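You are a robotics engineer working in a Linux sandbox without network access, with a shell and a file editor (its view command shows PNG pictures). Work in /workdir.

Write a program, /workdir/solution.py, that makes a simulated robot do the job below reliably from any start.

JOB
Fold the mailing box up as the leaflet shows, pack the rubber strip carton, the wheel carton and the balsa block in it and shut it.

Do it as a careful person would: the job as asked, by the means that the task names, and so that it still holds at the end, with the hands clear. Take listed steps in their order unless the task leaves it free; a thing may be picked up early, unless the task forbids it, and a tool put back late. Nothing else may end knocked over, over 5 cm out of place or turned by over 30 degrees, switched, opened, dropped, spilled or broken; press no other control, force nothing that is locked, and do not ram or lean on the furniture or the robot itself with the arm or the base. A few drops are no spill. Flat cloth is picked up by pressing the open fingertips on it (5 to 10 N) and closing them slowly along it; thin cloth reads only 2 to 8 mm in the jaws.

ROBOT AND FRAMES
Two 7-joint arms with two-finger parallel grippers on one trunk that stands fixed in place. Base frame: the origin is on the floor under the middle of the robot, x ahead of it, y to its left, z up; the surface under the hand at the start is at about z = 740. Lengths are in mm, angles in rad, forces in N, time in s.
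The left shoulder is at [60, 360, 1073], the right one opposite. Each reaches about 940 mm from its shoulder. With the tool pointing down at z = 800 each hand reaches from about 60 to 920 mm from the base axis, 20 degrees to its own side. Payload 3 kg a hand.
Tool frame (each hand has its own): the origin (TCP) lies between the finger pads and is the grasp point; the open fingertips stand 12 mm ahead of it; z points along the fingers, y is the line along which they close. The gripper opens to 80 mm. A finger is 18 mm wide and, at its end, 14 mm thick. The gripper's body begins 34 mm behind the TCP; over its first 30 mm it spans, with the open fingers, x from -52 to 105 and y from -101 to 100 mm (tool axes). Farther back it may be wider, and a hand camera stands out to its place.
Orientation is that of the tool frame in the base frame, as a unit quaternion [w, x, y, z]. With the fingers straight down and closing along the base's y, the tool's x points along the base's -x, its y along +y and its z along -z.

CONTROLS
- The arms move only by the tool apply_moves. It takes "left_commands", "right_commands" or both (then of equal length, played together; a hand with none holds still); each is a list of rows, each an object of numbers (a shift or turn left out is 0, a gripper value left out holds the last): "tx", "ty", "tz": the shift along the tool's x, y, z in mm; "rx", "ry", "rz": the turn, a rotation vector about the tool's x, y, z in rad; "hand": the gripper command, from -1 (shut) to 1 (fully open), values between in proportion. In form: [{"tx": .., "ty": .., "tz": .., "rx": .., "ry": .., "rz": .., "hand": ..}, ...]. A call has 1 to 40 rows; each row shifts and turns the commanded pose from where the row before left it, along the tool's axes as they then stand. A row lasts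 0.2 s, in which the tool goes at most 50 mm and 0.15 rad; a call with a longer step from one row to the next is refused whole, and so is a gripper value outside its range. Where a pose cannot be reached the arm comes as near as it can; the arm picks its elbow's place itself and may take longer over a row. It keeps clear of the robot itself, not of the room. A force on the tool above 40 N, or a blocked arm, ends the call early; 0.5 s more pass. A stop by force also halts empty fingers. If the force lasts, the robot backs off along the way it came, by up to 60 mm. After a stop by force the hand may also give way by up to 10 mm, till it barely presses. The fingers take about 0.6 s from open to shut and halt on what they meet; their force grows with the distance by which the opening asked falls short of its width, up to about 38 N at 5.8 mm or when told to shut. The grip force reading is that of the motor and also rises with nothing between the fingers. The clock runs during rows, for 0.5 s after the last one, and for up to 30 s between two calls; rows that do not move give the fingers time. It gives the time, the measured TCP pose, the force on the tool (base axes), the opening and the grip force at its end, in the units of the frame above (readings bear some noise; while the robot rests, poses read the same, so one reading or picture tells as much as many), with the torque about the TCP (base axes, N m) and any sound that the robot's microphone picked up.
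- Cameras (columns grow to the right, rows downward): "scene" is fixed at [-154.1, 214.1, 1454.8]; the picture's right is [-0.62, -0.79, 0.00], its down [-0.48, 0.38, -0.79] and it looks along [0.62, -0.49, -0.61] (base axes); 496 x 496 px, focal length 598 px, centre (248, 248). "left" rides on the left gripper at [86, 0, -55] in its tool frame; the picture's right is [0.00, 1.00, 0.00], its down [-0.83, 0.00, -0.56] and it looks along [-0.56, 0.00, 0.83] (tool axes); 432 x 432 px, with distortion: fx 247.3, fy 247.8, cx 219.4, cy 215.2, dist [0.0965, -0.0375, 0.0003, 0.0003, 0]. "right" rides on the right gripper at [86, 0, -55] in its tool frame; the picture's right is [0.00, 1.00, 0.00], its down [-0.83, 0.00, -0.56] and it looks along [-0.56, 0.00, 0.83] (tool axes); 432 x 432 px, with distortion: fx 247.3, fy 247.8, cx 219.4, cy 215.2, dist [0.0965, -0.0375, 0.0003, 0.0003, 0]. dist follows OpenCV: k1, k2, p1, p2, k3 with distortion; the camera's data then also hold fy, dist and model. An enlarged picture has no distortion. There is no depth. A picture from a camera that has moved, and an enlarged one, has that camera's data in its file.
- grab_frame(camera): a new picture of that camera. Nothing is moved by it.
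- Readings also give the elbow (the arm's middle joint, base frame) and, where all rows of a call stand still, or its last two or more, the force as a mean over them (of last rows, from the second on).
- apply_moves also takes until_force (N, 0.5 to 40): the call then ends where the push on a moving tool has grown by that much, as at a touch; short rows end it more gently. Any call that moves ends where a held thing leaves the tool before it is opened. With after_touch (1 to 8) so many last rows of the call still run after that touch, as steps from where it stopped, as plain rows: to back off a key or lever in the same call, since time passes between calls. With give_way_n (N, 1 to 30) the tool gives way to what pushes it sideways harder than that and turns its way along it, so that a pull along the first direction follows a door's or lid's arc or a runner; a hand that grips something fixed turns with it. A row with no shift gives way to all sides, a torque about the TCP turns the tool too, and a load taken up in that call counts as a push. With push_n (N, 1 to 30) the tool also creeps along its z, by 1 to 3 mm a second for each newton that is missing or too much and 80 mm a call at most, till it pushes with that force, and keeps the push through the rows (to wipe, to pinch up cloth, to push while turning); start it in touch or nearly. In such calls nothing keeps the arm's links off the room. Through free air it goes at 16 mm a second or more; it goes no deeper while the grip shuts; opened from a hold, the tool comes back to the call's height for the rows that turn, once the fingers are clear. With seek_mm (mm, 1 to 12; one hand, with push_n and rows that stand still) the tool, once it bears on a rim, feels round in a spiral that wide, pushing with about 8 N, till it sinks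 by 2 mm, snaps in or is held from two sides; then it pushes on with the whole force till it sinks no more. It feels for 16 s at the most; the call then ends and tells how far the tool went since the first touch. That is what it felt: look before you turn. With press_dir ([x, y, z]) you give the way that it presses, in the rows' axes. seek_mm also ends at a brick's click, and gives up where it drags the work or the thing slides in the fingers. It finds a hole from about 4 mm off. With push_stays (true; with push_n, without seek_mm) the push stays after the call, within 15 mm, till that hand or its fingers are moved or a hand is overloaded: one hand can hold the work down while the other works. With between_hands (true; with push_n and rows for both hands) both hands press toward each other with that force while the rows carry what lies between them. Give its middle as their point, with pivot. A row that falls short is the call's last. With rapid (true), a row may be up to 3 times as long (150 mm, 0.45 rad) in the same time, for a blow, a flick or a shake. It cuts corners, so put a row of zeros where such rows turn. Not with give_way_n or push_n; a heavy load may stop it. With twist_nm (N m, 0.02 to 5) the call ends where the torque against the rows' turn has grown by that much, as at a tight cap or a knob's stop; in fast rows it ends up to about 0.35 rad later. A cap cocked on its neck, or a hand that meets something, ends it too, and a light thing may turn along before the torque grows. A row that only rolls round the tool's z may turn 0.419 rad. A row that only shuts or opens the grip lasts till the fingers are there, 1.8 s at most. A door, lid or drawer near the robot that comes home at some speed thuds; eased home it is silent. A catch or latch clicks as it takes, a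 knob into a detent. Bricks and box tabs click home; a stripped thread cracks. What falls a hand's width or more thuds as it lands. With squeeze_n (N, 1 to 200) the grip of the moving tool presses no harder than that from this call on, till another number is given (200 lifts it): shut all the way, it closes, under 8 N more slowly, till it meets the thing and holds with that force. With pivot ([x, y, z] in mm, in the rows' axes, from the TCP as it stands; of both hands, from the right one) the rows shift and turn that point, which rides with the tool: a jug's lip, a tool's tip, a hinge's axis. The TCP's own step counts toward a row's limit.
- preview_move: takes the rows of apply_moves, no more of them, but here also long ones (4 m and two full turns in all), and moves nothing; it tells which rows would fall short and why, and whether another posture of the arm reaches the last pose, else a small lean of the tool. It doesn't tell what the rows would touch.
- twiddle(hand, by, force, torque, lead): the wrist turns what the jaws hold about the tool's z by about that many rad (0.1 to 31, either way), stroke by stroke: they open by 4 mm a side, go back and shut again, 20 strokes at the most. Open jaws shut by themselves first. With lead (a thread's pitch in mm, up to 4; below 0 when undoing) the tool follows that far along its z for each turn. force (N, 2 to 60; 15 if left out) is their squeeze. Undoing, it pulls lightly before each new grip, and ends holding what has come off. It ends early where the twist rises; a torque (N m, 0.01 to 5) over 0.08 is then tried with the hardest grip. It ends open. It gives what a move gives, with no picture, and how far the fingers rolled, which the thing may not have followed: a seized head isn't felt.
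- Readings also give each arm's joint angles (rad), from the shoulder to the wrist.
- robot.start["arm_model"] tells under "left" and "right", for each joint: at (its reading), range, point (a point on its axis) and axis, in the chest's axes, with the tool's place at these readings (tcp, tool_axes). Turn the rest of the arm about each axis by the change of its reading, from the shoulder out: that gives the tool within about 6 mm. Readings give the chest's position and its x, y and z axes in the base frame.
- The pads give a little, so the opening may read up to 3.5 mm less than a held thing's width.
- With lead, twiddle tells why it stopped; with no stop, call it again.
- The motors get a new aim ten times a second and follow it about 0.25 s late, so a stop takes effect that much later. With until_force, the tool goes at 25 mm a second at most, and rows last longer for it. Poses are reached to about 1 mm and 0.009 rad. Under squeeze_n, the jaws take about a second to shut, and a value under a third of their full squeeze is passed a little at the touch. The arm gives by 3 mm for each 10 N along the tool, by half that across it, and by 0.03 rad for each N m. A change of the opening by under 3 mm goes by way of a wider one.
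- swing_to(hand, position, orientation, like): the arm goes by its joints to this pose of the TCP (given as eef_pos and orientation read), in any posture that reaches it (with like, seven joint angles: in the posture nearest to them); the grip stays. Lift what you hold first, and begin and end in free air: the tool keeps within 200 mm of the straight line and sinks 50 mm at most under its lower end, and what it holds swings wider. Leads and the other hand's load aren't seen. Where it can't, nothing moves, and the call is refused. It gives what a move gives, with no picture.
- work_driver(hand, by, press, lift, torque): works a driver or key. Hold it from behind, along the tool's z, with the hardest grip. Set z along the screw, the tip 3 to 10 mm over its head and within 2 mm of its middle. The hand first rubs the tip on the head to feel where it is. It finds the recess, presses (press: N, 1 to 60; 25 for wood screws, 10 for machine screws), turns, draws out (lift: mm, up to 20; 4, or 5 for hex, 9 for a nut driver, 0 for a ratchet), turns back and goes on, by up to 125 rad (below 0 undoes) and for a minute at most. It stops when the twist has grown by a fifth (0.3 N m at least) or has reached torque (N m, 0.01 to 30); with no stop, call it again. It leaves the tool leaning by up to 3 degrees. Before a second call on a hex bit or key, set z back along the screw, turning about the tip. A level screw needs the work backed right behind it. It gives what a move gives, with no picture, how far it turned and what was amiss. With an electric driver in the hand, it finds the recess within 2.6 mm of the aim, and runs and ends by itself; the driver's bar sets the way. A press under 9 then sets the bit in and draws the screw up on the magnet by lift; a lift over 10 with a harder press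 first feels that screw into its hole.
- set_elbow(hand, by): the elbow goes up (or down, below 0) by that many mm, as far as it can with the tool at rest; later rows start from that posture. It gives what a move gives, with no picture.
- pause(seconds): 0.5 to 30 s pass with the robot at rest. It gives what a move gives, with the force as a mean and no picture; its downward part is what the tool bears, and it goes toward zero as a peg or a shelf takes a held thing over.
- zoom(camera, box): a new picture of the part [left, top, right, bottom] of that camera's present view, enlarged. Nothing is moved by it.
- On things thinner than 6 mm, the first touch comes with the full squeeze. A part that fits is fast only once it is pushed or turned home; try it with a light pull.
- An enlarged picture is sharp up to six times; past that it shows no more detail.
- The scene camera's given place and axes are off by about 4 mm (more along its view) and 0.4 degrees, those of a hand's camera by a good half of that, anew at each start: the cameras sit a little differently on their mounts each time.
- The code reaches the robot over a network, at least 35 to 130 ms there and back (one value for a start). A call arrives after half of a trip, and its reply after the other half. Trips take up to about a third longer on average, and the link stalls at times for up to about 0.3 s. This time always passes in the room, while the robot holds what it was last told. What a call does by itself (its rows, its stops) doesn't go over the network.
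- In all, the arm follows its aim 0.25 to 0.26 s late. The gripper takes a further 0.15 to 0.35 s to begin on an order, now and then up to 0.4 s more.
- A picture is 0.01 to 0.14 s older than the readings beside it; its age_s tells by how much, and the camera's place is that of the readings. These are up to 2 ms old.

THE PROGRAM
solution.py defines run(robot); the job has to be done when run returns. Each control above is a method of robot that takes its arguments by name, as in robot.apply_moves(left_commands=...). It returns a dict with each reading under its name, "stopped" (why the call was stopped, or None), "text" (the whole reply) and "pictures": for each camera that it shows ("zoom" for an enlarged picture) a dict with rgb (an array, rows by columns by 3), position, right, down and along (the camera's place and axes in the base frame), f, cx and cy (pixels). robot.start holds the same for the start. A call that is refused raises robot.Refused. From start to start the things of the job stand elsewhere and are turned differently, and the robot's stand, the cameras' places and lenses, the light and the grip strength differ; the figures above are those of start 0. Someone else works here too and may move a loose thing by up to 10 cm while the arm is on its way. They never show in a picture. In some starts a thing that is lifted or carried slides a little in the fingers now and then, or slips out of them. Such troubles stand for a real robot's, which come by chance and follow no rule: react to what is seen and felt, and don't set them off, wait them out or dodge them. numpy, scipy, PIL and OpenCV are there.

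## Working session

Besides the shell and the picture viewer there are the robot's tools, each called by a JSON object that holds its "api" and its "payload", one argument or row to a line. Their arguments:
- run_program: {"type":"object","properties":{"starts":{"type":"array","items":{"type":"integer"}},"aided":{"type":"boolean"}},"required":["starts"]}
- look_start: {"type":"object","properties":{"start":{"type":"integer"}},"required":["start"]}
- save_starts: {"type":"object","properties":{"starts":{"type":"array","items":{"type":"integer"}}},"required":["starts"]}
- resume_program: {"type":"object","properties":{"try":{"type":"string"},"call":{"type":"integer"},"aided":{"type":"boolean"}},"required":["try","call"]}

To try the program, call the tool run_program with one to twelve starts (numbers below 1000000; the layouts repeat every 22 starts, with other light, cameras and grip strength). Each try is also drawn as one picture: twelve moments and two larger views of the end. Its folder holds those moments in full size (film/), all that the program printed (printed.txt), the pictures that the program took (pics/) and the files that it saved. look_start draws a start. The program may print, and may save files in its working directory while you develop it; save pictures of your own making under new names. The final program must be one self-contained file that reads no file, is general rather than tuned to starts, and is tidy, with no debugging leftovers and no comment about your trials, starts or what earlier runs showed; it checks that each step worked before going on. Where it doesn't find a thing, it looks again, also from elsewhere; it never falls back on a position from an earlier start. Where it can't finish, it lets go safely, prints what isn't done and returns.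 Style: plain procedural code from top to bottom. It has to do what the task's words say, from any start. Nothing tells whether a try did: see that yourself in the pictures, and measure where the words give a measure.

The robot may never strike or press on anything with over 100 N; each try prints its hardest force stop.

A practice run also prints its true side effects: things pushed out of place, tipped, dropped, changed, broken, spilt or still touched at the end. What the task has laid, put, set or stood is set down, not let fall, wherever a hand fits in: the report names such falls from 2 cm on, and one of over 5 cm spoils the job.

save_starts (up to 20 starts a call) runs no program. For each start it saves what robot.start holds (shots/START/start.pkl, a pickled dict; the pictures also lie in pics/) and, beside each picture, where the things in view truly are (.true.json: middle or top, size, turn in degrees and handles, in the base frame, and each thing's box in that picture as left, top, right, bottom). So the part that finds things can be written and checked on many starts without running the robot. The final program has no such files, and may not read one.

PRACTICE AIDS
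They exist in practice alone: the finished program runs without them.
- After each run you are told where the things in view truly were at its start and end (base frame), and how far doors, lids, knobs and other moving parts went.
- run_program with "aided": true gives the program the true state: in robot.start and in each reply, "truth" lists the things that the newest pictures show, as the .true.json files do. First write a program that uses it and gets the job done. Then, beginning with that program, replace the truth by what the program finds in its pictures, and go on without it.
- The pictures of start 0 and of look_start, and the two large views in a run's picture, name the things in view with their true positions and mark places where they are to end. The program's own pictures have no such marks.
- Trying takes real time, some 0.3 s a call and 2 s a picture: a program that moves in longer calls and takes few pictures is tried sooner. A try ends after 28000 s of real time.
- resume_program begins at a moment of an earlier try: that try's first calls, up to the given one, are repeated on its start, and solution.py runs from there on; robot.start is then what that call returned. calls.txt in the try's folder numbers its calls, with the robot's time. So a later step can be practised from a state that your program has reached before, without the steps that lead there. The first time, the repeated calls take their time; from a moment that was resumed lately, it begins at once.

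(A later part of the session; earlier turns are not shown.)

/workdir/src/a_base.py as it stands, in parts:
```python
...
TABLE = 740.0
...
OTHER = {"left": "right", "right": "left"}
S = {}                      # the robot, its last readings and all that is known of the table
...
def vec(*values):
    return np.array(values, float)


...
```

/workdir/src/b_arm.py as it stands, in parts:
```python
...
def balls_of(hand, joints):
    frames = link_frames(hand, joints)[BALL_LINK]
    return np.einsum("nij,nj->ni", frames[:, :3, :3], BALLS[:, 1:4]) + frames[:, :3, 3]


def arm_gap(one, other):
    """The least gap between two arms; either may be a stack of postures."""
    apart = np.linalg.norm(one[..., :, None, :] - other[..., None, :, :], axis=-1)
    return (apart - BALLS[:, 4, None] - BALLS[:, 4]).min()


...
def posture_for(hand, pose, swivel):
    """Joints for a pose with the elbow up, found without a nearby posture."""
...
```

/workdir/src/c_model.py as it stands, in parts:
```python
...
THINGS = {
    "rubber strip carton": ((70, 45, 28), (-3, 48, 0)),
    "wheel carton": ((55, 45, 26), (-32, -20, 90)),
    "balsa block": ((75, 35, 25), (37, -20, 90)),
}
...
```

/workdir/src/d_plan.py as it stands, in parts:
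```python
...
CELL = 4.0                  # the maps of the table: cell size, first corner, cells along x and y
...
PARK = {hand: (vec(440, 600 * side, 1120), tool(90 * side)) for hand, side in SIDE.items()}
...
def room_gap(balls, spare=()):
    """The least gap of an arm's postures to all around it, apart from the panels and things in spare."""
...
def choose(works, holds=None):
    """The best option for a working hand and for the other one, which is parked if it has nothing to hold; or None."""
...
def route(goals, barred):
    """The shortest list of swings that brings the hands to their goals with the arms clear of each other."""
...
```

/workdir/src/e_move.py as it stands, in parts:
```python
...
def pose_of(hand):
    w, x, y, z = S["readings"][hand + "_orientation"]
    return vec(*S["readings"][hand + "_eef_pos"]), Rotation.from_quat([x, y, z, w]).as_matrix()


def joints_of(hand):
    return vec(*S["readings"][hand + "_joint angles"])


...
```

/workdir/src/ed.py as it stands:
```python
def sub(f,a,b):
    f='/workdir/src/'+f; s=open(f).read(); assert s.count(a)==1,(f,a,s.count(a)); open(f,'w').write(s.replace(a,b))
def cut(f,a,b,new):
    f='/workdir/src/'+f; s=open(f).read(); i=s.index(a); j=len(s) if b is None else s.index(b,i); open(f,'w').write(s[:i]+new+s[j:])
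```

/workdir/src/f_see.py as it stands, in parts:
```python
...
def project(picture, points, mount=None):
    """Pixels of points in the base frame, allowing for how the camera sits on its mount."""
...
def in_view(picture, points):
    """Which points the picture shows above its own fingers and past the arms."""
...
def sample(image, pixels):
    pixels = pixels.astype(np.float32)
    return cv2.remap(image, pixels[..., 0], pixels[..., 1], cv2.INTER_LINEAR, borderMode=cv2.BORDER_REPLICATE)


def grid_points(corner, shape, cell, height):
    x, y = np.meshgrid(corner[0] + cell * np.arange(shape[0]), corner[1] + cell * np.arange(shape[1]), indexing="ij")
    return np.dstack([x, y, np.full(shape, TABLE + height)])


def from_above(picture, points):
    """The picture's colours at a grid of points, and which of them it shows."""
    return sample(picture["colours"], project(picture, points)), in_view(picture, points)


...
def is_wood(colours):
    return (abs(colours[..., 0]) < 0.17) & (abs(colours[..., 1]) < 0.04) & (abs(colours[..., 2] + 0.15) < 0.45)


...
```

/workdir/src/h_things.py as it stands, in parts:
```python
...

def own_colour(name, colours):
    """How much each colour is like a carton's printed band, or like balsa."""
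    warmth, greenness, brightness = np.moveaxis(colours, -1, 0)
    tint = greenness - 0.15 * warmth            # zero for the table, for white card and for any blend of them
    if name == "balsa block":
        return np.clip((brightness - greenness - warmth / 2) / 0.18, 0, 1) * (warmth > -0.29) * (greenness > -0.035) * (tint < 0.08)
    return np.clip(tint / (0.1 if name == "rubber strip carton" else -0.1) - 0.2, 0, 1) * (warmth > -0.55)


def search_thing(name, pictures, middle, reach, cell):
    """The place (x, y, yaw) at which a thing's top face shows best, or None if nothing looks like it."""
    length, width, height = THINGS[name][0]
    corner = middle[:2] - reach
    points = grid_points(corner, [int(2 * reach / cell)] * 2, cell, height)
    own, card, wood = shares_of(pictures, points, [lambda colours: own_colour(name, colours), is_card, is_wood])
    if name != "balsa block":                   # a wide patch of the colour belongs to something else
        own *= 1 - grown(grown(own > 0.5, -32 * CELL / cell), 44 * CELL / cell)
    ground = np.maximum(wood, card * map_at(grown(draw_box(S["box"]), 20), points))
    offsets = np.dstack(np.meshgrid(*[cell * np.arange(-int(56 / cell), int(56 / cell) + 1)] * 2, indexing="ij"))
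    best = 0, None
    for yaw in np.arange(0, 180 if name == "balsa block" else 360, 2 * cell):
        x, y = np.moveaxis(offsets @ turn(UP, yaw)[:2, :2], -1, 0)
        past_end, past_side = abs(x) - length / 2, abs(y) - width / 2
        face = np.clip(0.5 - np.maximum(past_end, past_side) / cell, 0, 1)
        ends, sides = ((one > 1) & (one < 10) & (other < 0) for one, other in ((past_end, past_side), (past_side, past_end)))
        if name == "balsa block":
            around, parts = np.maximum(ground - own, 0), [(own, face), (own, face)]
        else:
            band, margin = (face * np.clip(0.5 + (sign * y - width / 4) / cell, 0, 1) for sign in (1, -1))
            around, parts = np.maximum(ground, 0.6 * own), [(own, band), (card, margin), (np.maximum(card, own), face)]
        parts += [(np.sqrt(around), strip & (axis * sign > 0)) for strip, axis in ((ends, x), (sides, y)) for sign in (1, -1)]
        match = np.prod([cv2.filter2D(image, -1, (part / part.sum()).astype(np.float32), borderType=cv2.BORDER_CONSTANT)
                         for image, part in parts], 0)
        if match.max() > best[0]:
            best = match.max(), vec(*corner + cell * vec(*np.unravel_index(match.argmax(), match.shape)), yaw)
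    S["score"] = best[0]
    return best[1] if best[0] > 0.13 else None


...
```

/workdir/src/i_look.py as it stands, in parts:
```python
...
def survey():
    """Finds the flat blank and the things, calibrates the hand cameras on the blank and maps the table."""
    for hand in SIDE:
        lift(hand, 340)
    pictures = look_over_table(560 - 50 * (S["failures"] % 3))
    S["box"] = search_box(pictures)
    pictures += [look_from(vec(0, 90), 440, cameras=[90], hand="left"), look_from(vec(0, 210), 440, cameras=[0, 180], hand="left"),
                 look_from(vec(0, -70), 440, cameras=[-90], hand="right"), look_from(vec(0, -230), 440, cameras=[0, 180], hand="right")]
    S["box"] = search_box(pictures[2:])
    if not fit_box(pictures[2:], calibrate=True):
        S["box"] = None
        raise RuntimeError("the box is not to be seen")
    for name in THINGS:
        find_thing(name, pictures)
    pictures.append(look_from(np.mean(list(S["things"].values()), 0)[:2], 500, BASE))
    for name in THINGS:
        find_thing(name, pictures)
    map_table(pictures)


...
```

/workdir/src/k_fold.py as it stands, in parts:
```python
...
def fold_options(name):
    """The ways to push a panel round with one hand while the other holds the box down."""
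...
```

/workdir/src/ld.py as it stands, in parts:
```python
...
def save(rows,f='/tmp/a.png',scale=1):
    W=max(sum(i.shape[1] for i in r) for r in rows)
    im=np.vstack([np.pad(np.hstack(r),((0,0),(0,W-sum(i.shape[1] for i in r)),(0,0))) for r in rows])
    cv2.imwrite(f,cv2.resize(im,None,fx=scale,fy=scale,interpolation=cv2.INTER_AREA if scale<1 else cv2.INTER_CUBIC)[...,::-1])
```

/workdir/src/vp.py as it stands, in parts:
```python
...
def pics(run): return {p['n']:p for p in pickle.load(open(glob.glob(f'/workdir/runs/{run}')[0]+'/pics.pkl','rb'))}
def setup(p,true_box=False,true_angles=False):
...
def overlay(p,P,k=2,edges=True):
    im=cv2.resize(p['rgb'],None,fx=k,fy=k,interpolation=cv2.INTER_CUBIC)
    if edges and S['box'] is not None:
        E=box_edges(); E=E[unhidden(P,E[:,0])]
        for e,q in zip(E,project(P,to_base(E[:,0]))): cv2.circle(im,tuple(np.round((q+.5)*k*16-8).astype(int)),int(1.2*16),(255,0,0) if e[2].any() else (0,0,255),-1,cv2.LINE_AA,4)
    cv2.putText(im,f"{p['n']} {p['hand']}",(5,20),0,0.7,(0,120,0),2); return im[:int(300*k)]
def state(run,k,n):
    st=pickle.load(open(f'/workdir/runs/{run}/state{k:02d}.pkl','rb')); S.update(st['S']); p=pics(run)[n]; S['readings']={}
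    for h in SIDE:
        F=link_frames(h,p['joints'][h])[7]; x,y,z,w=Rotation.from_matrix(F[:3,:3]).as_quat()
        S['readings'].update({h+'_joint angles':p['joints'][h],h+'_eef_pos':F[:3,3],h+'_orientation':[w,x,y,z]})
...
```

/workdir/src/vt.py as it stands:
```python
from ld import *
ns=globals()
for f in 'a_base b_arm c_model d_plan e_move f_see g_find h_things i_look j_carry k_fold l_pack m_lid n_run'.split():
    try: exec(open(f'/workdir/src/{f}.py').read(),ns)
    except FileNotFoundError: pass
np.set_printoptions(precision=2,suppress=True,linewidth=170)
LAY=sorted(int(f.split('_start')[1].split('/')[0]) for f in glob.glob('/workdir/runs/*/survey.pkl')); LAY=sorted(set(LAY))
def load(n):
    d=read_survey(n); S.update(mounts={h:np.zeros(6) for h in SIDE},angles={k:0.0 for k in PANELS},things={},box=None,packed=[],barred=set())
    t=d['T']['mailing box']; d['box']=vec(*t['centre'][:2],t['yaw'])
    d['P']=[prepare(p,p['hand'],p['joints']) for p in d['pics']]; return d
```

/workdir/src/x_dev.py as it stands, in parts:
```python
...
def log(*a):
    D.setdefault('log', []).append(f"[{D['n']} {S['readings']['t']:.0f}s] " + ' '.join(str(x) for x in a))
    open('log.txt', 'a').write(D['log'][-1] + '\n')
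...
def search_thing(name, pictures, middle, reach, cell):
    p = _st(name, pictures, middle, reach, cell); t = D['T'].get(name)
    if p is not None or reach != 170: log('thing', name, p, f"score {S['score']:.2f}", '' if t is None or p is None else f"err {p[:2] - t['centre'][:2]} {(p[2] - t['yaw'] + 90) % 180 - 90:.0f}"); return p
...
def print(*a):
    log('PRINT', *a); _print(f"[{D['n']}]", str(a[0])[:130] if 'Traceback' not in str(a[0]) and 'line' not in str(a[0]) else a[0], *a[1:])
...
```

```bash
cd /workdir/src; ./lg 057_start13 384 470
```

```text
384 l [124 164 116] F [0 1 1] w 80 | o [1 -1 -1] | LS90 RS90 LF90 RF90 LB91 RB88 FW89 WT83 IW96 BW12 LID61 LW86 RW94 FL56 | [0 1] yaw -1 tilt 1
385 l [125 134 119] F [0 1 0] w 80 | o [0 -1 0] | LID77 | [0 1] yaw -1
386 l [125 138 5] F [0 0 -1] w 80 | o [-1 -1 0] | BW3 LID69 | [-2 0] yaw 0
387 l [125 134 6] F [0 2 0] w 80 | o [0 -2 0] | BW4 LID70 | [-2 0] yaw 0
388 l [126 132 6] F [0 3 -1] w 80 | o [-1 -4 1] | FW90 BW5 | [-2 -1] yaw -1
389 l [126 130 6] F [2 5 -1] w 80 | o [-2 -5 0] | BW6 | [-2 -4] yaw -1
390 l [125 78 51] F [0 2 3] w 80 | o [-1 -4 -1] | RB90 BW89 LID55 | [-2 -1] yaw -1
391 l [125 66 56] F [-1 1 1] w 80 | o [1 -2 1] | FW89 BW90 LID60 | [-2 0] yaw 0
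392 l [125 59 58] F [-1 1 0] w 80 | o [-1 -1 0] | LID64 LW87 | [-2 0] yaw 0
393 l [125 56 56] F [0 3 3] w 80 | o [0 -3 -1] | BW91 LID70 | [-2 -1] yaw -1
394 r [24 -94 87] F [1 0 0] w 80 | o [1 1 3] | BW90 LID69 | [-2 -1] yaw -1
395 r [25 -90 79] F [0 0 0] w 80 | o [0 1 3] | LID71 FL62 | [-3 -2] yaw -1
396 r [25 -85 74] F [0 -1 0] w 80 | o [-1 3 1] | BW89 LID72 FL76 | [-3 -2] yaw -1
397 r [24 -80 70] F [0 -3 1] w 80 | o [0 3 3] | BW88 LID73 FL88 | [-3 -2] yaw -1
398 r [25 -76 69] F [0 -4 1] w 80 | o [0 4 3] | BW87 LID74 FL98 | [-3 -2] yaw -1
399 r [25 -77 60] F [0 -2 0] w 80 | o [0 2 1] | RB89 BW86 LID79 LW88 FL93 | [-2 -1] yaw -1
400 r [25 -76 49] F [0 -3 0] w 80 | o [0 1 1] | LID82 FL91 | [-3 2] yaw 0
401 l [125 53 54] F [0 4 8] w 80 | o [0 -1 0] | BW87 LID86 | [-3 2] yaw 0
402 r [25 -87 54] F [0 0 0] w 80 | o [0 2 9] | | [-3 2] yaw 0
403 r [25 -107 34] F [-1 0 0] w 80 | o [-1 2 9] | | [-2 1] yaw -1
404 l [125 47 50] F [1 1 6] w 80 | o [-1 0 0] | RB90 BW90 LID92 FL88 | [-3 0] yaw -1
405 l [125 37 50] F [0 3 12] w 80 | o [0 0 0] | BW91 | [-3 -10] yaw -2
406 l [126 28 50] F [0 7 19] w 80 | o [0 -3 0] | RB93 FL89 | [-4 -17] yaw -2
407 l [126 27 49] F [0 5 18] w 80 | o [0 -3 0] | FW90 | [-4 -18] yaw -2
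408 l [126 27 49] F [2 5 14] w 80 | o [-2 -3 -1] | FL88 | [-4 -18] yaw -2
409 l [126 27 50] F [0 2 8] w 80 | o [0 -2 0] | | [-4 -18] yaw -2
410 l [125 27 53] F [0 0 0] w 80 | o [0 0 0] | RB91 FW89 BW88 LID95 FL85 | [-4 -17] yaw -2
411 l [125 26 73] F [1 0 0] w 80 | o [0 -1 0] | | [-4 -17] yaw -2
412 l [125 26 73] F [0 0 0] w 80 | o [0 0 0] | | [-4 -17] yaw -2
413 r [25 -106 132] F [0 0 0] w 80 | o [0 -1 0] | | [-4 -17] yaw -2
414 l [124 26 201] F [1 0 1] w 80 | o [0 -1 0] | | [-4 -17] yaw -2
415 l [124 26 201] F [0 0 -1] w 80 | o [-1 1 0] | | [-4 -17] yaw -2
415 go l- r-
```

View /workdir/runs/057_start13/film.png

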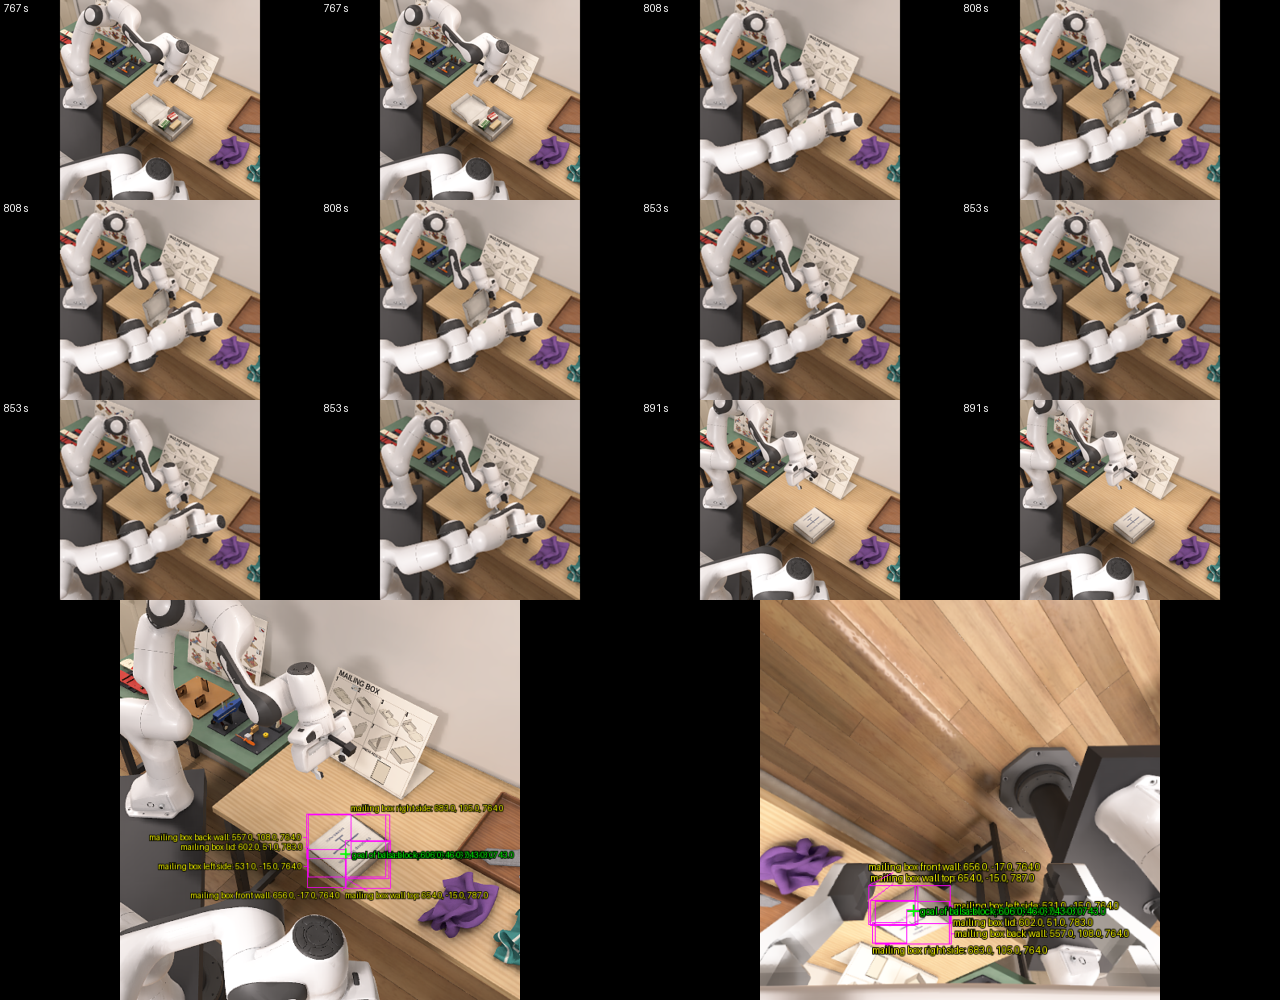

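```bash
cd /workdir/src; python3 - <<'P'
import sys; sys.argv=['x']
exec(open('/workdir/src/vp.py').read())
ims=[]
for run in ('057_start13','054_start13'):
    A=pics(run); p=A[max(A)]; P=setup(p); ims.append(overlay(p,P,1.5,False))
A=pics('049_start0')
ims+= [overlay(A[n],setup(A[n]),1.5,False) for n in (291,299)]
save([ims[:2],ims[2:]])
P
grep -n "thing\|PRINT\|=====" ../runs/049_start0/log.txt | sed -n '/pack the rubber/,$p' | cut -c1-150 | head -50
```

```text
227:[223 489s] ===== 8 pack the rubber strip carton
229:[226 497s] thing rubber strip carton [ 338. -558.  232.] score 0.52 err [1. 2.] 0
240:[237 514s] thing rubber strip carton [ 342. -558.  276.] score 0.72 err [2. 0.] -1
251:[245 532s] ===== 9 pack the wheel carton
253:[247 534s] thing wheel carton [ 458. -582.  332.] score 0.57 err [1. 2.] -1
257:[250 539s] PRINT pack the wheel carton: the wheel carton is not between the fingers
262:[258 558s] thing wheel carton [ 422. -546.  336.] score 0.61 err [0. 1.] 2
263:[258 558s] PRINT pack the wheel carton: the wheel carton has moved
267:[266 578s] thing wheel carton [ 424. -546.  336.] score 0.58 err [2. 1.] 2
278:[274 593s] ===== 10 pack the balsa block
280:[276 596s] thing balsa block [ 398. -508.   88.] score 0.13 err [-77. -36.] 87
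281:[276 596s] PRINT pack the balsa block: the balsa block has moved
285:[283 614s] thing balsa block [ 476. -462.    0.] score 0.22 err [ 1. 10.] -1
286:[283 614s] PRINT pack the balsa block: the balsa block has moved
290:[291 634s] thing balsa block [ 398. -506.   88.] score 0.13 err [-77. -34.] 87
291:[291 634s] PRINT pack the balsa block: the balsa block has moved
295:[299 653s] thing balsa block [ 476. -462.    0.] score 0.21 err [ 1. 10.] -1
296:[299 653s] PRINT pack the balsa block: the balsa block has moved
300:[307 672s] thing balsa block None score 0.13 
302:[309 679s] thing balsa block [ 476. -472.    0.] score 0.68 err [1. 0.] -1
303:[309 679s] PRINT pack the balsa block: the balsa block is not where it was
306:[310 685s] PRINT Not done: pack the balsa block, crease the left wing, crease the right wing, crease the flap, shut the lid
```

View /tmp/a.png

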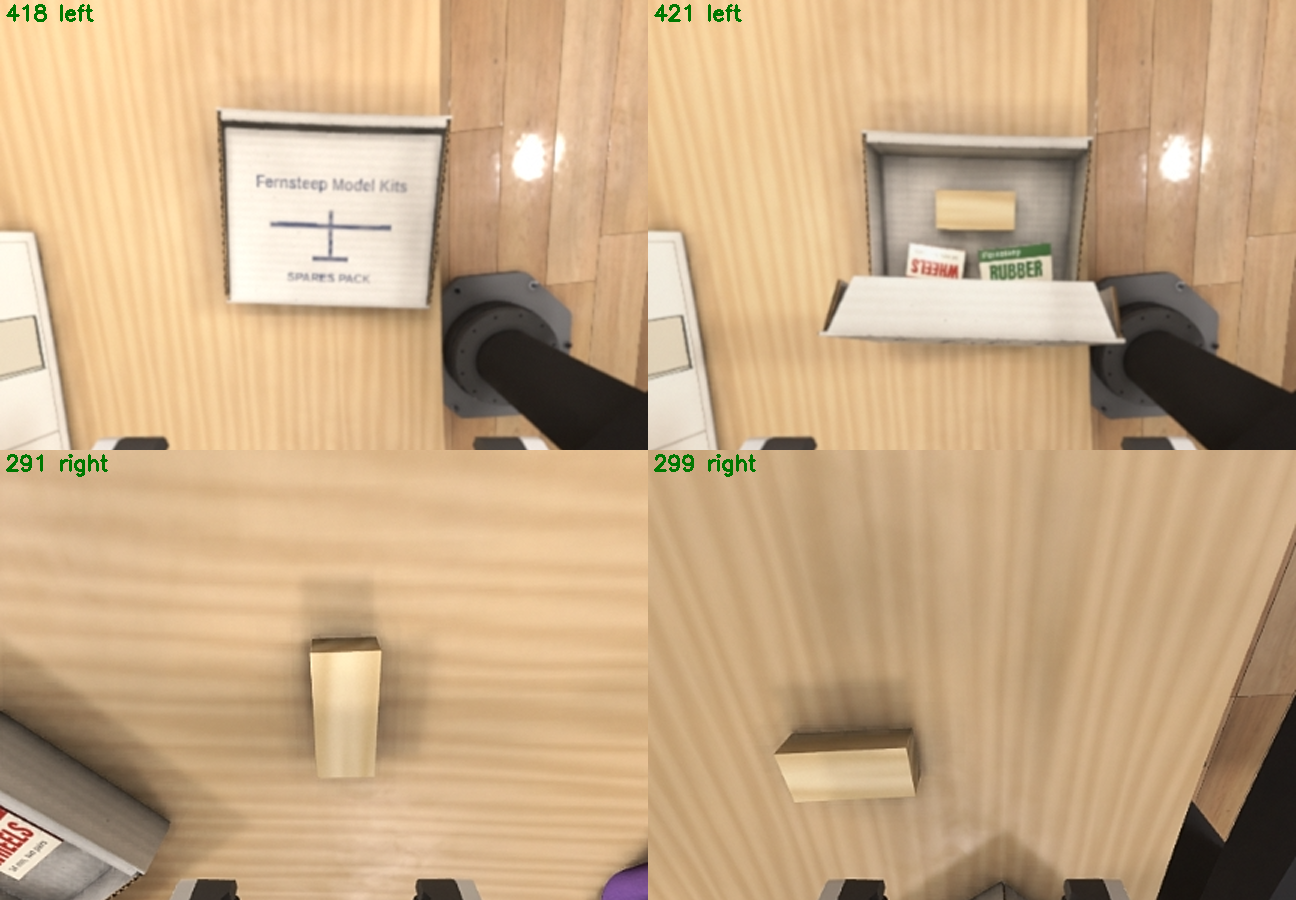

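```bash
cd /workdir/src; cat > tthing.py <<'P'
import sys; args=sys.argv[1:]; sys.argv=['x']
exec(open('/workdir/src/vp.py').read())
import re,os
# close looks: pictures followed by a 'thing' line with the same call number, taken low
for run in sorted(glob.glob('/workdir/runs/0[3-9]*/pics.pkl')+glob.glob('/workdir/runs/1*/pics.pkl')):
    d=os.path.dirname(run)
    if args and not any(a in d for a in args): continue
    L=[(int(m[1]),m[2]) for m in re.finditer(r'\[(\d+) \d+s\] thing (\w+ \w+(?: carton)?)',open(d+'/log.txt').read())]
    A=None
    for n,name in sorted(set(L)):
        A=A or pics(os.path.basename(d))
        if n not in A or A[n]['position'][2]>TABLE+260 or name not in A[n]['things']: continue
        p=A[n]; P=setup(p); t=p['T'][name]; r=search_thing(name,[P],p['things'][name],160,2)
        print(os.path.basename(d),n,name[:5],'%.2f'%S['score'],None if r is None else np.round([*(r[:2]-t['centre'][:2]),(r[2]-t['yaw']+90)%180-90]))
P
python3 tthing.py | grep balsa
```

```text
048_start13 263 balsa 0.33 [ 2.  4. -4.]
049_start0 276 balsa 0.13 [-77. -36.  87.]
049_start0 283 balsa 0.22 [ 1. 10. -1.]
049_start0 291 balsa 0.13 [-77. -34.  87.]
049_start0 299 balsa 0.21 [ 1. 10. -1.]
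049_start0 307 balsa 0.13 None
```

```bash
cd /workdir/src; cat > tsurv.py <<'P'
import sys; sys.argv=['x']
exec(open('/workdir/src/vp.py').read())
for n in LAY:
    d=load(n); S['box']=d['box']; out=[]
    for name in THINGS:
        t=d['T'][name]; r=search_thing(name,d['P'],vec(640,-120),600,CELL)
        if name[0]=='b':
            s=S['score']; single=[]
            for P in d['P']:
                if in_view(P,vec(*t['centre'])[None]+vec((45,0,0),(-45,0,0),(0,45,0),(0,-45,0))).all():
                    q=search_thing(name,[P],vec(*t['centre']),170,CELL); single.append('%.2f/%s'%(S['score'],'-' if q is None else round(np.linalg.norm(q[:2]-t['centre'][:2]))))
            print(n,'%.2f'%s,None if r is None else np.round([*(r[:2]-t['centre'][:2]),(r[2]-t['yaw']+90)%180-90]),*single)
P
sed -i 's/    for name in THINGS:/    for name in ["balsa block"]:/' tsurv.py; python3 tsurv.py
python3 - <<'P'
from ed import *
sub('h_things.py','''def own_colour(name, colours):''','''def own_colour(name, colours, cell):''')
sub('h_things.py','''    if name == "balsa block":
        return np.clip((brightness - greenness - warmth / 2) / 0.18, 0, 1) *''','''    if name == "balsa block":                   # paler than the wood around it, which may lie in a hand's shadow
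        pale, wood = brightness - greenness - warmth / 2, is_wood(colours).astype(np.float32)
        pale -= cv2.GaussianBlur(pale * wood, (0, 0), 40 / cell) / (cv2.GaussianBlur(wood, (0, 0), 40 / cell) + 0.05)
        return np.clip(pale / 0.16, 0, 1) *''')
sub('h_things.py','own_colour(name, colours), is_card','own_colour(name, colours, cell), is_card')
P
python3 tsurv.py;  python3 tthing.py 048 049| grep balsa
```

```text
0 0.53 [ 1.  4. -1.] 0.62/6 0.59/3 0.63/3
1 0.62 [2. 0. 2.] 0.55/3 0.65/3 0.53/3
2 0.17 [ 2.  1. -7.] 0.39/8 0.35/6 0.26/6 0.02/-
3 0.51 [0. 4. 2.] 0.46/6 0.73/3 0.42/3 0.57/3
4 0.41 [-7. -8.  1.] 0.43/8
5 0.57 [-1. -5. -2.] 0.60/6 0.61/6
6 0.29 [-1. -3.  6.] 0.27/3
7 0.64 [-1.  2. -4.] 0.71/3 0.73/3
8 0.46 [-2. -2.  2.] 0.48/3 0.68/3 0.26/3
9 0.59 [ 1. -2. -3.] 0.66/3 0.68/3 0.68/3 0.72/6
10 0.35 [7. 1. 2.] 0.29/6
11 0.60 [2. 3. 2.] 0.50/3 0.69/3
13 0.25 [-2.  2.  4.] 0.50/3 0.09/-
17 0.51 [ 6. -6.  0.]
0 0.56 [ 1.  4. -1.] 0.70/6 0.67/3 0.61/3
1 0.63 [2. 0. 2.] 0.63/3 0.65/3 0.53/3
2 0.26 [ 2.  1. -7.] 0.53/6 0.44/6 0.46/6 0.06/-
3 0.55 [0. 4. 2.] 0.50/6 0.74/3 0.42/3 0.66/3
4 0.46 [-3. -4.  1.] 0.45/8
5 0.62 [ 3. -5. -2.] 0.62/6 0.63/6
6 0.59 [-1. -3. -2.] 0.62/3
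7 0.63 [-1.  2.  4.] 0.71/3 0.64/3
8 0.74 [-2. -2.  2.] 0.56/3 0.85/3 0.70/3
9 0.59 [ 1.  2. -3.] 0.77/3 0.68/3 0.69/3 0.70/6
10 0.45 [7. 1. 2.] 0.45/6
11 0.62 [2. 3. 2.] 0.60/3 0.77/3
13 0.46 [-2.  2.  4.] 0.64/3 0.43/6
17 0.60 [ 6. -2.  0.]
048_start13 263 balsa 0.55 [0. 2. 0.]
049_start0 276 balsa 0.31 [ 5. -2.  7.]
049_start0 283 balsa 0.23 [ 1.  8. -1.]
049_start0 291 balsa 0.28 [ 5.  2. -1.]
049_start0 299 balsa 0.22 [ 1.  8. -1.]
049_start0 307 balsa 0.29 [ 5. -2.  7.]
```

```bash
cd /workdir/src; python3 - <<'P'
import sys; sys.argv=['x']
exec(open('/workdir/src/vp.py').read())
rows=[]
for run,n in (('049_start0',276),('049_start0',291),('049_start0',299),('048_start13',263)):
    p=pics(run)[n]; P=setup(p); t=p['T']['balsa block']; pts=grid_points(vec(*t['centre'][:2])-160,[160,160],2,25)
    c,sh=from_above(P,pts); own=own_colour('balsa block',c,2)
    g=lambda a:np.dstack([np.clip(a*255,0,255).astype(np.uint8)]*3)
    ims=[sample(P['rgb'],project(P,pts)).astype(np.uint8),g(own),g(is_wood(c)*1.0),g(0.5+c[...,0]*2),g(0.5+c[...,2]*1.5)]
    rows.append([cv2.resize(i[40:120,40:120],None,fx=3,fy=3,interpolation=0) for i in ims])
save(rows)
P
```

```text
(no output)
```

View /tmp/a.png

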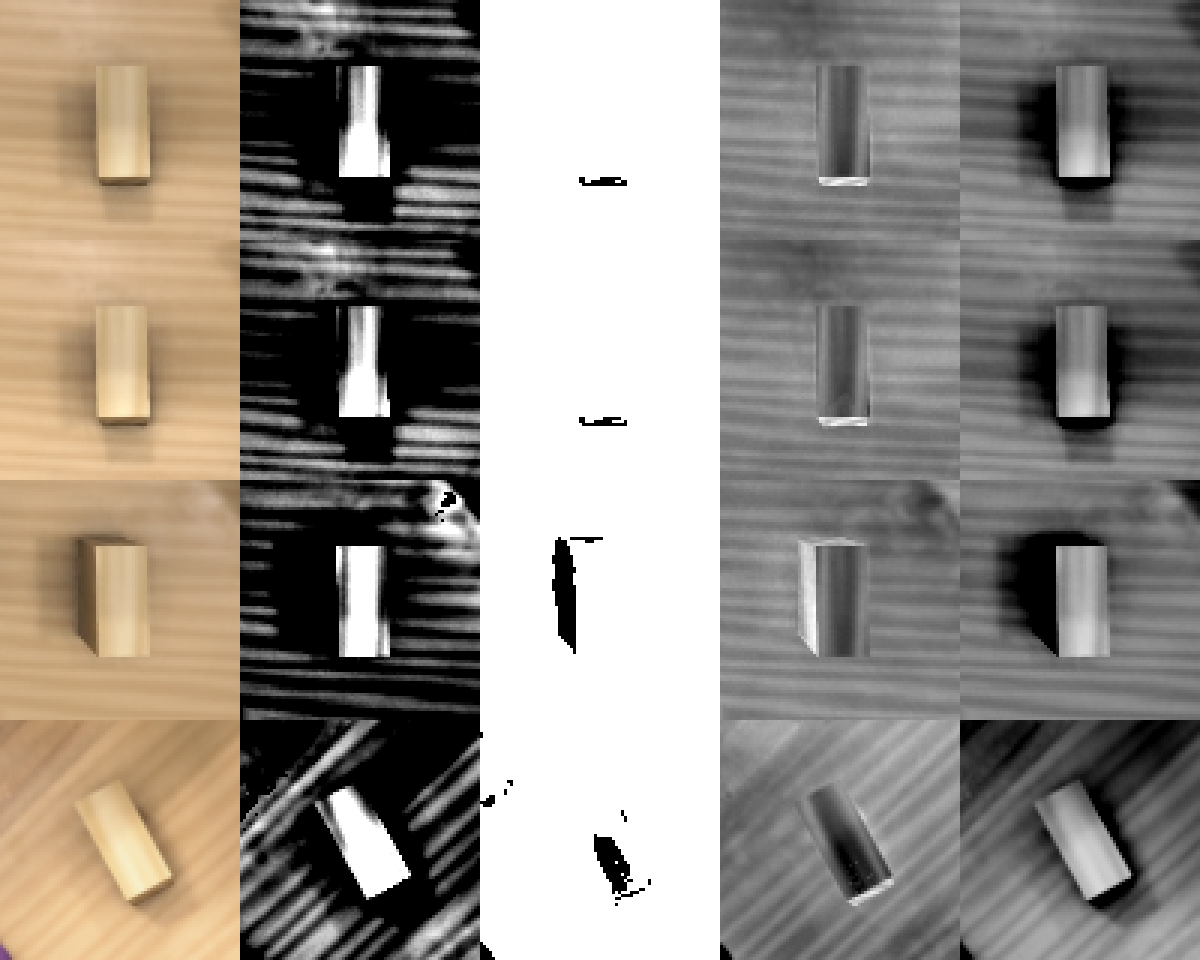

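```bash
cd /workdir/src; python3 - <<'P'
from ed import *
sub('h_things.py','''    ground = np.maximum(wood, card''','''    else:                                       # the block's dark sides count with the table
        wood = cv2.morphologyEx(wood, cv2.MORPH_CLOSE, np.ones([2 * int(11 / cell) + 1] * 2))
    ground = np.maximum(wood, card''')
P
python3 tsurv.py;  python3 tthing.py 048 049| grep balsa;  sed -n '/\[245 /,/\[258 /p' ../runs/049_start0/log.txt | cut -c1-120
```

```text
0 0.56 [ 1.  4. -1.] 0.70/6 0.67/3 0.61/3
1 0.63 [2. 0. 2.] 0.68/3 0.65/3 0.53/3
2 0.30 [2. 1. 1.] 0.60/6 0.57/3 0.50/3 0.07/-
3 0.62 [0. 4. 2.] 0.73/3 0.74/3 0.64/3 0.66/3
4 0.65 [-3. -4.  1.] 0.59/8
5 0.65 [-1. -5. -2.] 0.73/6 0.71/6
6 0.59 [-1. -3. -2.] 0.62/3
7 0.64 [-1.  2.  4.] 0.73/3 0.64/3
8 0.77 [-2. -2.  2.] 0.73/3 0.85/3 0.74/3
9 0.59 [ 1. -2. -3.] 0.77/3 0.68/3 0.69/3 0.70/6
10 0.56 [3. 1. 2.] 0.47/3
11 0.66 [2. 3. 2.] 0.73/3 0.79/3
13 0.52 [-2.  6.  4.] 0.64/3 0.43/6
17 0.63 [ 6. -2.  0.]
048_start13 263 balsa 0.63 [0. 2. 0.]
049_start0 276 balsa 0.34 [ 1.  2. -1.]
049_start0 283 balsa 0.49 [1. 0. 3.]
049_start0 291 balsa 0.32 [ 3. -2.  7.]
049_start0 299 balsa 0.49 [ 1.  0. -1.]
049_start0 307 balsa 0.32 [1. 0. 3.]
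[245 532s]    . r tips [ -1.2  49.1 129.7] F [ 0.6  0.5 -0.1] w 50.7 | other F [-0.2  0.3 -0.1] | LS89 RS90 LF90 RF90 LB
[245 532s] done pack the rubber strip carton cpu 4 LS89 RS90 LF90 RF90 LB96 RB94 FW89 WT87 IW92 box off [-0.5  0.9] yaw 
[245 532s] ===== 9 pack the wheel carton
[245 532s] go r0@0,0 l-
[247 534s] thing wheel carton [ 458. -582.  332.] score 0.57 err [1. 2.] -1
[248 536s]    . r tips [-192.1 -307.3   36. ] F [-0.2  0.1 -0.5] w 64.8 | other F [0.2 0.4 0.1] | LS89 RS90 LF90 RF90 LB
[249 538s]    . r tips [-191.6 -308.1    7.1] F [-0.2 -0.4  0.4] w 64.8 | other F [-0.3 -0.1 -0.6] | LS89 RS90 LF90 RF90
[250 539s]    . r tips [-191.8 -308.1    7.2] F [-0.3 -0.2  0.5] w 0.0 | other F [ 0.6 -0.1  0. ] | LS89 RS90 LF90 RF90 
[250 539s] PRINT pack the wheel carton: the wheel carton is not between the fingers
[251 541s]    . r tips [-192.6 -306.9  129.5] F [ 0.3 -0.6 -0.5] w 0.0 | other F [ 0.2 -0.6  0.4] | LS89 RS90 LF90 RF90 
[251 541s] go l- r-
[255 550s] fit True (146, 147) moved [-1.2 -0.7 -0.4] box off [0.9 0.7] yaw -0.2 z 0 tilt 0
[255 550s] go r0@0,0 l-
[258 558s] thing wheel carton [ 422. -546.  336.] score 0.61 err [0. 1.] 2
```

```bash
cd /workdir/src; grep -n "=====\|PRINT\|STOP" ../runs/049_start3/log.txt | cut -c1-140 | head -30; grep -n "=====\|PRINT\|STOP" ../runs/049_start2/log.txt | cut -c1-140 | tail -12
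```

```text
1:[0 0s] ===== 0 find the box and the things
16:[20 45s] ===== 1 fold up the left side
28:[34 74s] STOP apply_moves stopped in row 3 (right hand): the force on the tool passed its limit at 40 N (the readings are from after the
30:[34 74s] PRINT fold up the left side: the left hand did not get through: stopped in row 3 (right hand): the force on the tool passed its 
48:[54 105s] STOP apply_moves stopped in row 3 (right hand): the force on the tool passed its limit at 40 N (the readings are from after the
50:[54 105s] PRINT fold up the left side: the left hand did not get through: stopped in row 3 (right hand): the force on the tool passed its
68:[74 136s] STOP apply_moves stopped in row 3 (right hand): the force on the tool passed its limit at 40 N (the readings are from after the
70:[74 136s] PRINT fold up the left side: the left hand did not get through: stopped in row 3 (right hand): the force on the tool passed its
88:[94 167s] STOP apply_moves stopped in row 3 (right hand): the force on the tool passed its limit at 40 N (the readings are from after the
90:[94 167s] PRINT fold up the left side: the left hand did not get through: stopped in row 3 (right hand): the force on the tool passed its
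121:[124 227s] ===== 2 fold up the right side
148:[150 278s] ===== 3 fold in the left front ear
166:[167 320s] ===== 4 fold in the right front ear
195:[197 382s] ===== 5 fold in the left back ear
198:[197 382s] PRINT fold in the left back ear: no safe way for the arms
203:[198 382s] PRINT fold in the left back ear: no safe way for the arms
223:[219 434s] ===== 6 fold in the right back ear
241:[237 478s] ===== 7 roll in the front wall
269:[267 529s] STOP apply_moves stopped in row 5 (right hand): the force on the tool passed its limit at 50 N (the readings are from after t
271:[267 529s] PRINT roll in the front wall: the right hand did not get through: stopped in row 5 (right hand): the force on the tool passed
279:[277 548s] PRINT roll in the front wall: the box is not where it was
284:[284 562s] PRINT roll in the front wall: the box is not where it was
289:[291 577s] PRINT roll in the front wall: the box is not where it was
294:[298 591s] PRINT roll in the front wall: the box is not where it was
297:[300 598s] PRINT Not done: roll in the front wall, pack the rubber strip carton, pack the wheel carton, pack the balsa block, crease the
1:[0 0s] ===== 0 find the box and the things
16:[19 43s] ===== 1 fold up the left side
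41:[44 101s] ===== 2 fold up the right side
67:[70 154s] ===== 3 fold in the left front ear
85:[88 197s] ===== 4 fold in the right front ear
87:[88 197s] PRINT fold in the right front ear: no safe way for the arms
91:[89 197s] PRINT fold in the right front ear: no safe way for the arms
95:[90 197s] PRINT fold in the right front ear: no safe way for the arms
99:[91 197s] PRINT fold in the right front ear: no safe way for the arms
103:[92 197s] PRINT fold in the right front ear: no safe way for the arms
106:[93 208s] PRINT Not done: fold in the right front ear, fold in the left back ear, fold in the right back ear, roll in the front wall, pa
```

```bash
cd /workdir/src; ./lg 049_start3 20 35 171; ./lg 049_start3 104 118 171; ./lg 049_start3 167 199 | grep -v "^... [lr] " ; ./lg 049_start3 168 192 | grep "^... [lr] " | tail -12
```

```text
20 thing rubber strip carton [708. -108. 88.] score 0.44 err [-2. 1.] 0
20 thing wheel carton [556. -148. 256.] score 0.34 err [3. 0.] 2
20 thing balsa block [416. -88. 40.] score 0.54 err [0. 0.] 2
20 done find the box and the things cpu 13 [-0.2 -0.3] yaw -0.4
20 ===== 1 fold up the left side
20 go l90@62 r-90@12,-52
24 fit True (112, 120) moved [0.3 -0.1 0.1] [-0.4 -0.1] yaw -0.5
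25 r [13. -53.2 6.6] F [-0.1 0.3 0.1] w 44.1 | o [-1.4 -0. 0.] | | [-0.4 -0.1] yaw -0.5
26 r [11.2 -51.5 3.1] F [0. -1.7 3.7] w 44.1 | o [0.2 -0.1 0.] | | [-0.4 -0.1] yaw -0.5
27 r [11.6 -51. 2.8] F [-1.3 -1.4 11.3] w 44.1 | o [0.1 -0.4 -0.5] | | [0.2 0.7] yaw -0.5
28 r [11.8 -50.9 2.7] F [-9. -2.3 22.4] w 44.1 | o [0.1 0. 0.] | | [0.2 0.7] yaw -0.5
29 l [-168.8 61.7 3.5] F [0.2 -0.3 -0.3] w 0.0 | o [-8. -2.6 23.1] | | [0.2 0.7] yaw -0.5
30 l [-163.9 61.8 3.] F [-0.8 -0.2 0.1] w 0.0 | o [-6. -1.3 21.5] | | [0.2 0.7] yaw -0.5
31 l [-158.5 61.2 0.6] F [0.2 -0.4 -0.3] w 0.0 | o [-5.9 -2. 21.5] | | [0.2 0.7] yaw -0.5
32 l [-154.1 62.1 1.1] F [-1. 0.2 0.5] w 0.0 | o [-5.3 -1.5 21.1] | | [0.2 0.7] yaw -0.5
33 l [-152.3 63. 1.2] F [-4.7 -0. -0.6] w 0.0 | o [-1.7 -1.8 19.4] | | [1.6 1.] yaw -0.5
34 STOP apply_moves stopped in row 3 (right hand): the force on the tool passed its limit at 40 N (the readings are from after the
34 l [-149.8 63.7 0.7] F [-0.2 -0.8 0.2] w 0.0 | o [-1.7 -0.2 1.6] | | [4.6 0.1] yaw -0.5
34 PRINT fold up the left side: the left hand did not get through: stopped in row 3 (right hand): the force on the tool passed its limit at 40 N (the readings are from aft
35 l [-151.5 63. 129.] F [-0.6 0.7 0.3] w 0.0 | o [-2.7 -0.1 3.3] | | [4.6 0.1] yaw -0.5
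104 l [11.2 51.3 7.7] F [-0.3 -0.3 0.5] w 43.7 | o [-1. -0.1 0.] | | [-0.5 -0.2] yaw -0.3
105 l [11.9 52.7 3.1] F [0. 0.4 5.6] w 43.7 | o [0.5 -0.1 0.3] | | [-0.5 -0.2] yaw -0.3
106 l [12. 52.6 3.] F [-3.2 6.3 19.] w 43.7 | o [0.7 -0.1 0.5] | | [0.3 -0.7] yaw -0.3
107 l [12.1 52.5 2.9] F [-3.1 7.6 24.2] w 43.7 | o [0.1 -0.4 0.] | | [0.3 -0.7] yaw -0.3
108 r [-169.6 -61. 4.] F [1. 0.5 0.6] w 0.0 | o [-2.8 6.2 25.1] | | [0.3 -0.7] yaw -0.3
109 r [-164.2 -62.2 3.1] F [0.1 -0.5 -0.3] w 0.0 | o [-2.5 6.5 23.4] | | [0.3 -0.7] yaw -0.3
110 r [-157.6 -61.7 0.9] F [-0.2 -0.3 -0.9] w 0.0 | o [-2.9 6.3 23.4] | | [0.3 -0.7] yaw -0.3
111 r [-154.4 -62.2 0.9] F [-3.3 -0.7 0.4] w 0.0 | o [-3. 6. 23.2] | | [0.3 -0.7] yaw -0.3
112 r [-152.8 -62.9 0.9] F [-8.9 -3.6 0.] w 0.0 | o [-0.1 4.2 22.9] | | [1.2 -1.2] yaw -0.3
113 r [-146.9 -63.7 16.8] F [-10.8 -7. -1.9] w 0.0 | o [3.5 4.4 22.1] | LS21 | [3.4 -1.4] yaw 0.7
114 r [-159.6 -61.7 4.9] F [0.4 -0.5 -0.6] w 0.0 | o [4.5 4.1 23.] | LS11 | [3.4 -1.4] yaw 0.7
115 r [-150.3 -61.2 2.6] F [0.5 0.3 -0.4] w 0.0 | o [3.9 3.4 22.3] | | [3.4 -1.4] yaw 0.7
116 r [-89.8 -61.6 31.8] F [-2.2 0.4 4.4] w 0.0 | o [4.1 3.9 23.] | LS120 | [3.4 -1.4] yaw 0.7
117 r [-84. -62. 27.] F [-1.6 0.6 5.6] w 0.0 | o [4.6 2.9 22.1] | LS132 | [3.4 -1.4] yaw 0.7
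118 r [-84. -62.2 26.8] F [-0.9 1.1 4.1] w 0.0 | o [2.6 2.7 22.7] | | [3.4 -1.4] yaw 0.7
167 fit True (88, 101) moved [-0.7 -0.2 0.] [0.4 -1.2] yaw 0.3
167 thing balsa block [414. -86. 40.] score 0.62 err [-2. 2.] 2
167 angle left front ear 87.0 score 0.14 | LS74 RS80 LF88
167 done fold in the left front ear cpu 3 LS74 RS80 LF88 [0.4 -1.2] yaw 0.3
167 ===== 4 fold in the right front ear
167 CARRY [566. 108.8 32.7] [495. 150. 20.]
167 go l90@-96,10 r-
169 fit True (34, 34) moved [-1.2 -1.8 0.1] [2.5 -0.4] yaw 0.2
175 go l- r-
177 fit True (115, 117) moved [-0.8 1.3 0.] [0.3 -1.5] yaw -0.0
177 go r-90 l90@0,60
182 fit True (63, 74) moved [1.6 -0.6 0.1] [-0.9 -0.4] yaw -0.1
193 go l- r-
197 fit True (101, 119) moved [-0.9 -0.1 -0.1] [-0. -0.7] yaw -0.1
197 angle right front ear 87.0 score 0.14 | LS78 RS75 LF88 RF88
197 done fold in the right front ear cpu 7 LS78 RS75 LF88 RF88 [-0. -0.7] yaw -0.1
197 ===== 5 fold in the left back ear
197 go l90 r-90@0,-105
197 REFUSED swing_to it found no way there; nothing moved
197 PRINT fold in the left back ear: no safe way for the arms
197 go l- r-
198 fit True (118, 136) moved [0.2 -0. 0.] [-0.2 -0.6] yaw -0.1
198 go l0 r-90@0,-105
198 REFUSED swing_to it found no way there; nothing moved
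198 PRINT fold in the left back ear: no safe way for the arms
198 go l- r-
199 fit True (118, 136) moved [0. 0. 0.] [-0.2 -0.6] yaw -0.1
199 go r-90 l90@0,245
174 l [-97 11 24] F [0 0 0] w 30 | o [0 0 0] | LS78 | [0 0] yaw 0
175 l [-96 12 128] F [0 -1 0] w 30 | o [1 -1 -1] | | [0 0] yaw 0
183 l [0 61 5] F [0 -1 0] w 19 | o [1 0 0] | | [-1 0] yaw 0
184 l [1 60 3] F [0 1 1] w 19 | o [0 0 0] | | [-1 0] yaw 0
185 l [1 60 3] F [0 1 14] w 19 | o [1 0 0] | | [-1 0] yaw 0
186 l [0 60 3] F [0 6 23] w 19 | o [0 -1 0] | | [-1 0] yaw 0
187 r [128 -115 26] F [0 0 0] w 0 | o [0 6 23] | | [-1 0] yaw 0
188 r [65 -60 32] F [0 0 1] w 0 | o [0 3 23] | RS81 RF143 | [-1 0] yaw 0
189 r [70 -57 32] F [0 -1 0] w 0 | o [0 5 24] | RS76 RF149 | [-1 0] yaw 0
190 r [70 -57 32] F [0 0 0] w 0 | o [1 4 23] | RF148 | [-1 0] yaw 0
191 r [86 -102 34] F [0 0 0] w 0 | o [0 3 24] | RS75 RF88 | [-1 0] yaw 0
192 r [86 -102 131] F [-1 0 0] w 0 | o [0 3 23] | | [-1 0] yaw 0
```

```bash
cd /workdir/src; cat > /tmp/t.py <<'P'
import sys; sys.argv=['x']
exec(open('/workdir/src/vp.py').read())
def short(o): return o['hand'][0]+str(round(np.degrees(np.arctan2(*o['rotation'][1::-1,0]))))+(f"@{o['at']}" if 'at' in o else '')+(f"@{o['point'][1]:.0f}" if 'point' in o else '') if 'rotation' in o else '-'
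for run,k,n,name in (('049_start2',4,88,'right front ear'),('049_start3',5,197,'left back ear')):
    state(run,k,n); ch=choose(*fold_options(name)); print(S['box'],[short(o) for o in ch])
    for o in ch:
        h=o['hand']; print(h,'now',pose_of(h)[0],joints_of(h),'goal',o['poses'][0][0],o['joints'],'room',room_gap(balls_of(h,o['joints'])[None]), room_gap(balls_of(h,joints_of(h))[None]))
    print('gap',arm_gap(*[balls_of(o['hand'],o['joints']) for o in ch]))
    for o in ch:
        h=o['hand']
        try: print(h,len(route({h:(o['poses'][0],o['joints']),OTHER[h]:(PARK[OTHER[h]],posture_for(OTHER[h],PARK[OTHER[h]],35)[0])},set())))
        except RuntimeError as e: print(h,e)
P
python3 /tmp/t.py
```

```text
[525.52 205.56  15.86] ['r-90', 'l90@60']
right now [ 440.16 -600.07 1120.38] [-2.3   0.92  2.07  2.23 -0.78  1.5  -1.5 ] goal [672.86 128.26 882.3 ] [ 0.32  1.13  0.69  0.96 -0.66  1.24 -0.95] room 19.0 141.86524625007362
left now [ 528.54  194.55 1077.26] [-1.04  0.53  1.69  2.   -0.71  1.59 -0.41] goal [508.98 263.73 882.3 ] [-1.25  0.62  1.4   2.47 -0.93  0.8  -0.44] room 136.55267341264982 150.24936558584238
gap 65.75309457778985
right no safe way for the arms
left 2
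[494.81 150.64  20.08] ['l90', 'r-90@-105']
left now [ 501.59  136.48 1077.71] [-0.89  0.52  1.65  1.97 -0.64  1.61 -0.26] goal [334.31 214.01 882.3 ] [-1.49  1.32  1.67  2.88 -1.41  1.35  0.16] room 19.8863879841019 155.65724501290447
right now [ 439.39 -600.36 1119.72] [-2.3   0.92  2.07  2.23 -0.77  1.5  -1.5 ] goal [530.86  52.02 882.3 ] [-0.15  0.77  0.97  1.88 -0.79  0.94 -0.72] room 134.06235935043568 142.16327267266212
gap 137.2621405489341
left 2
right 2
```

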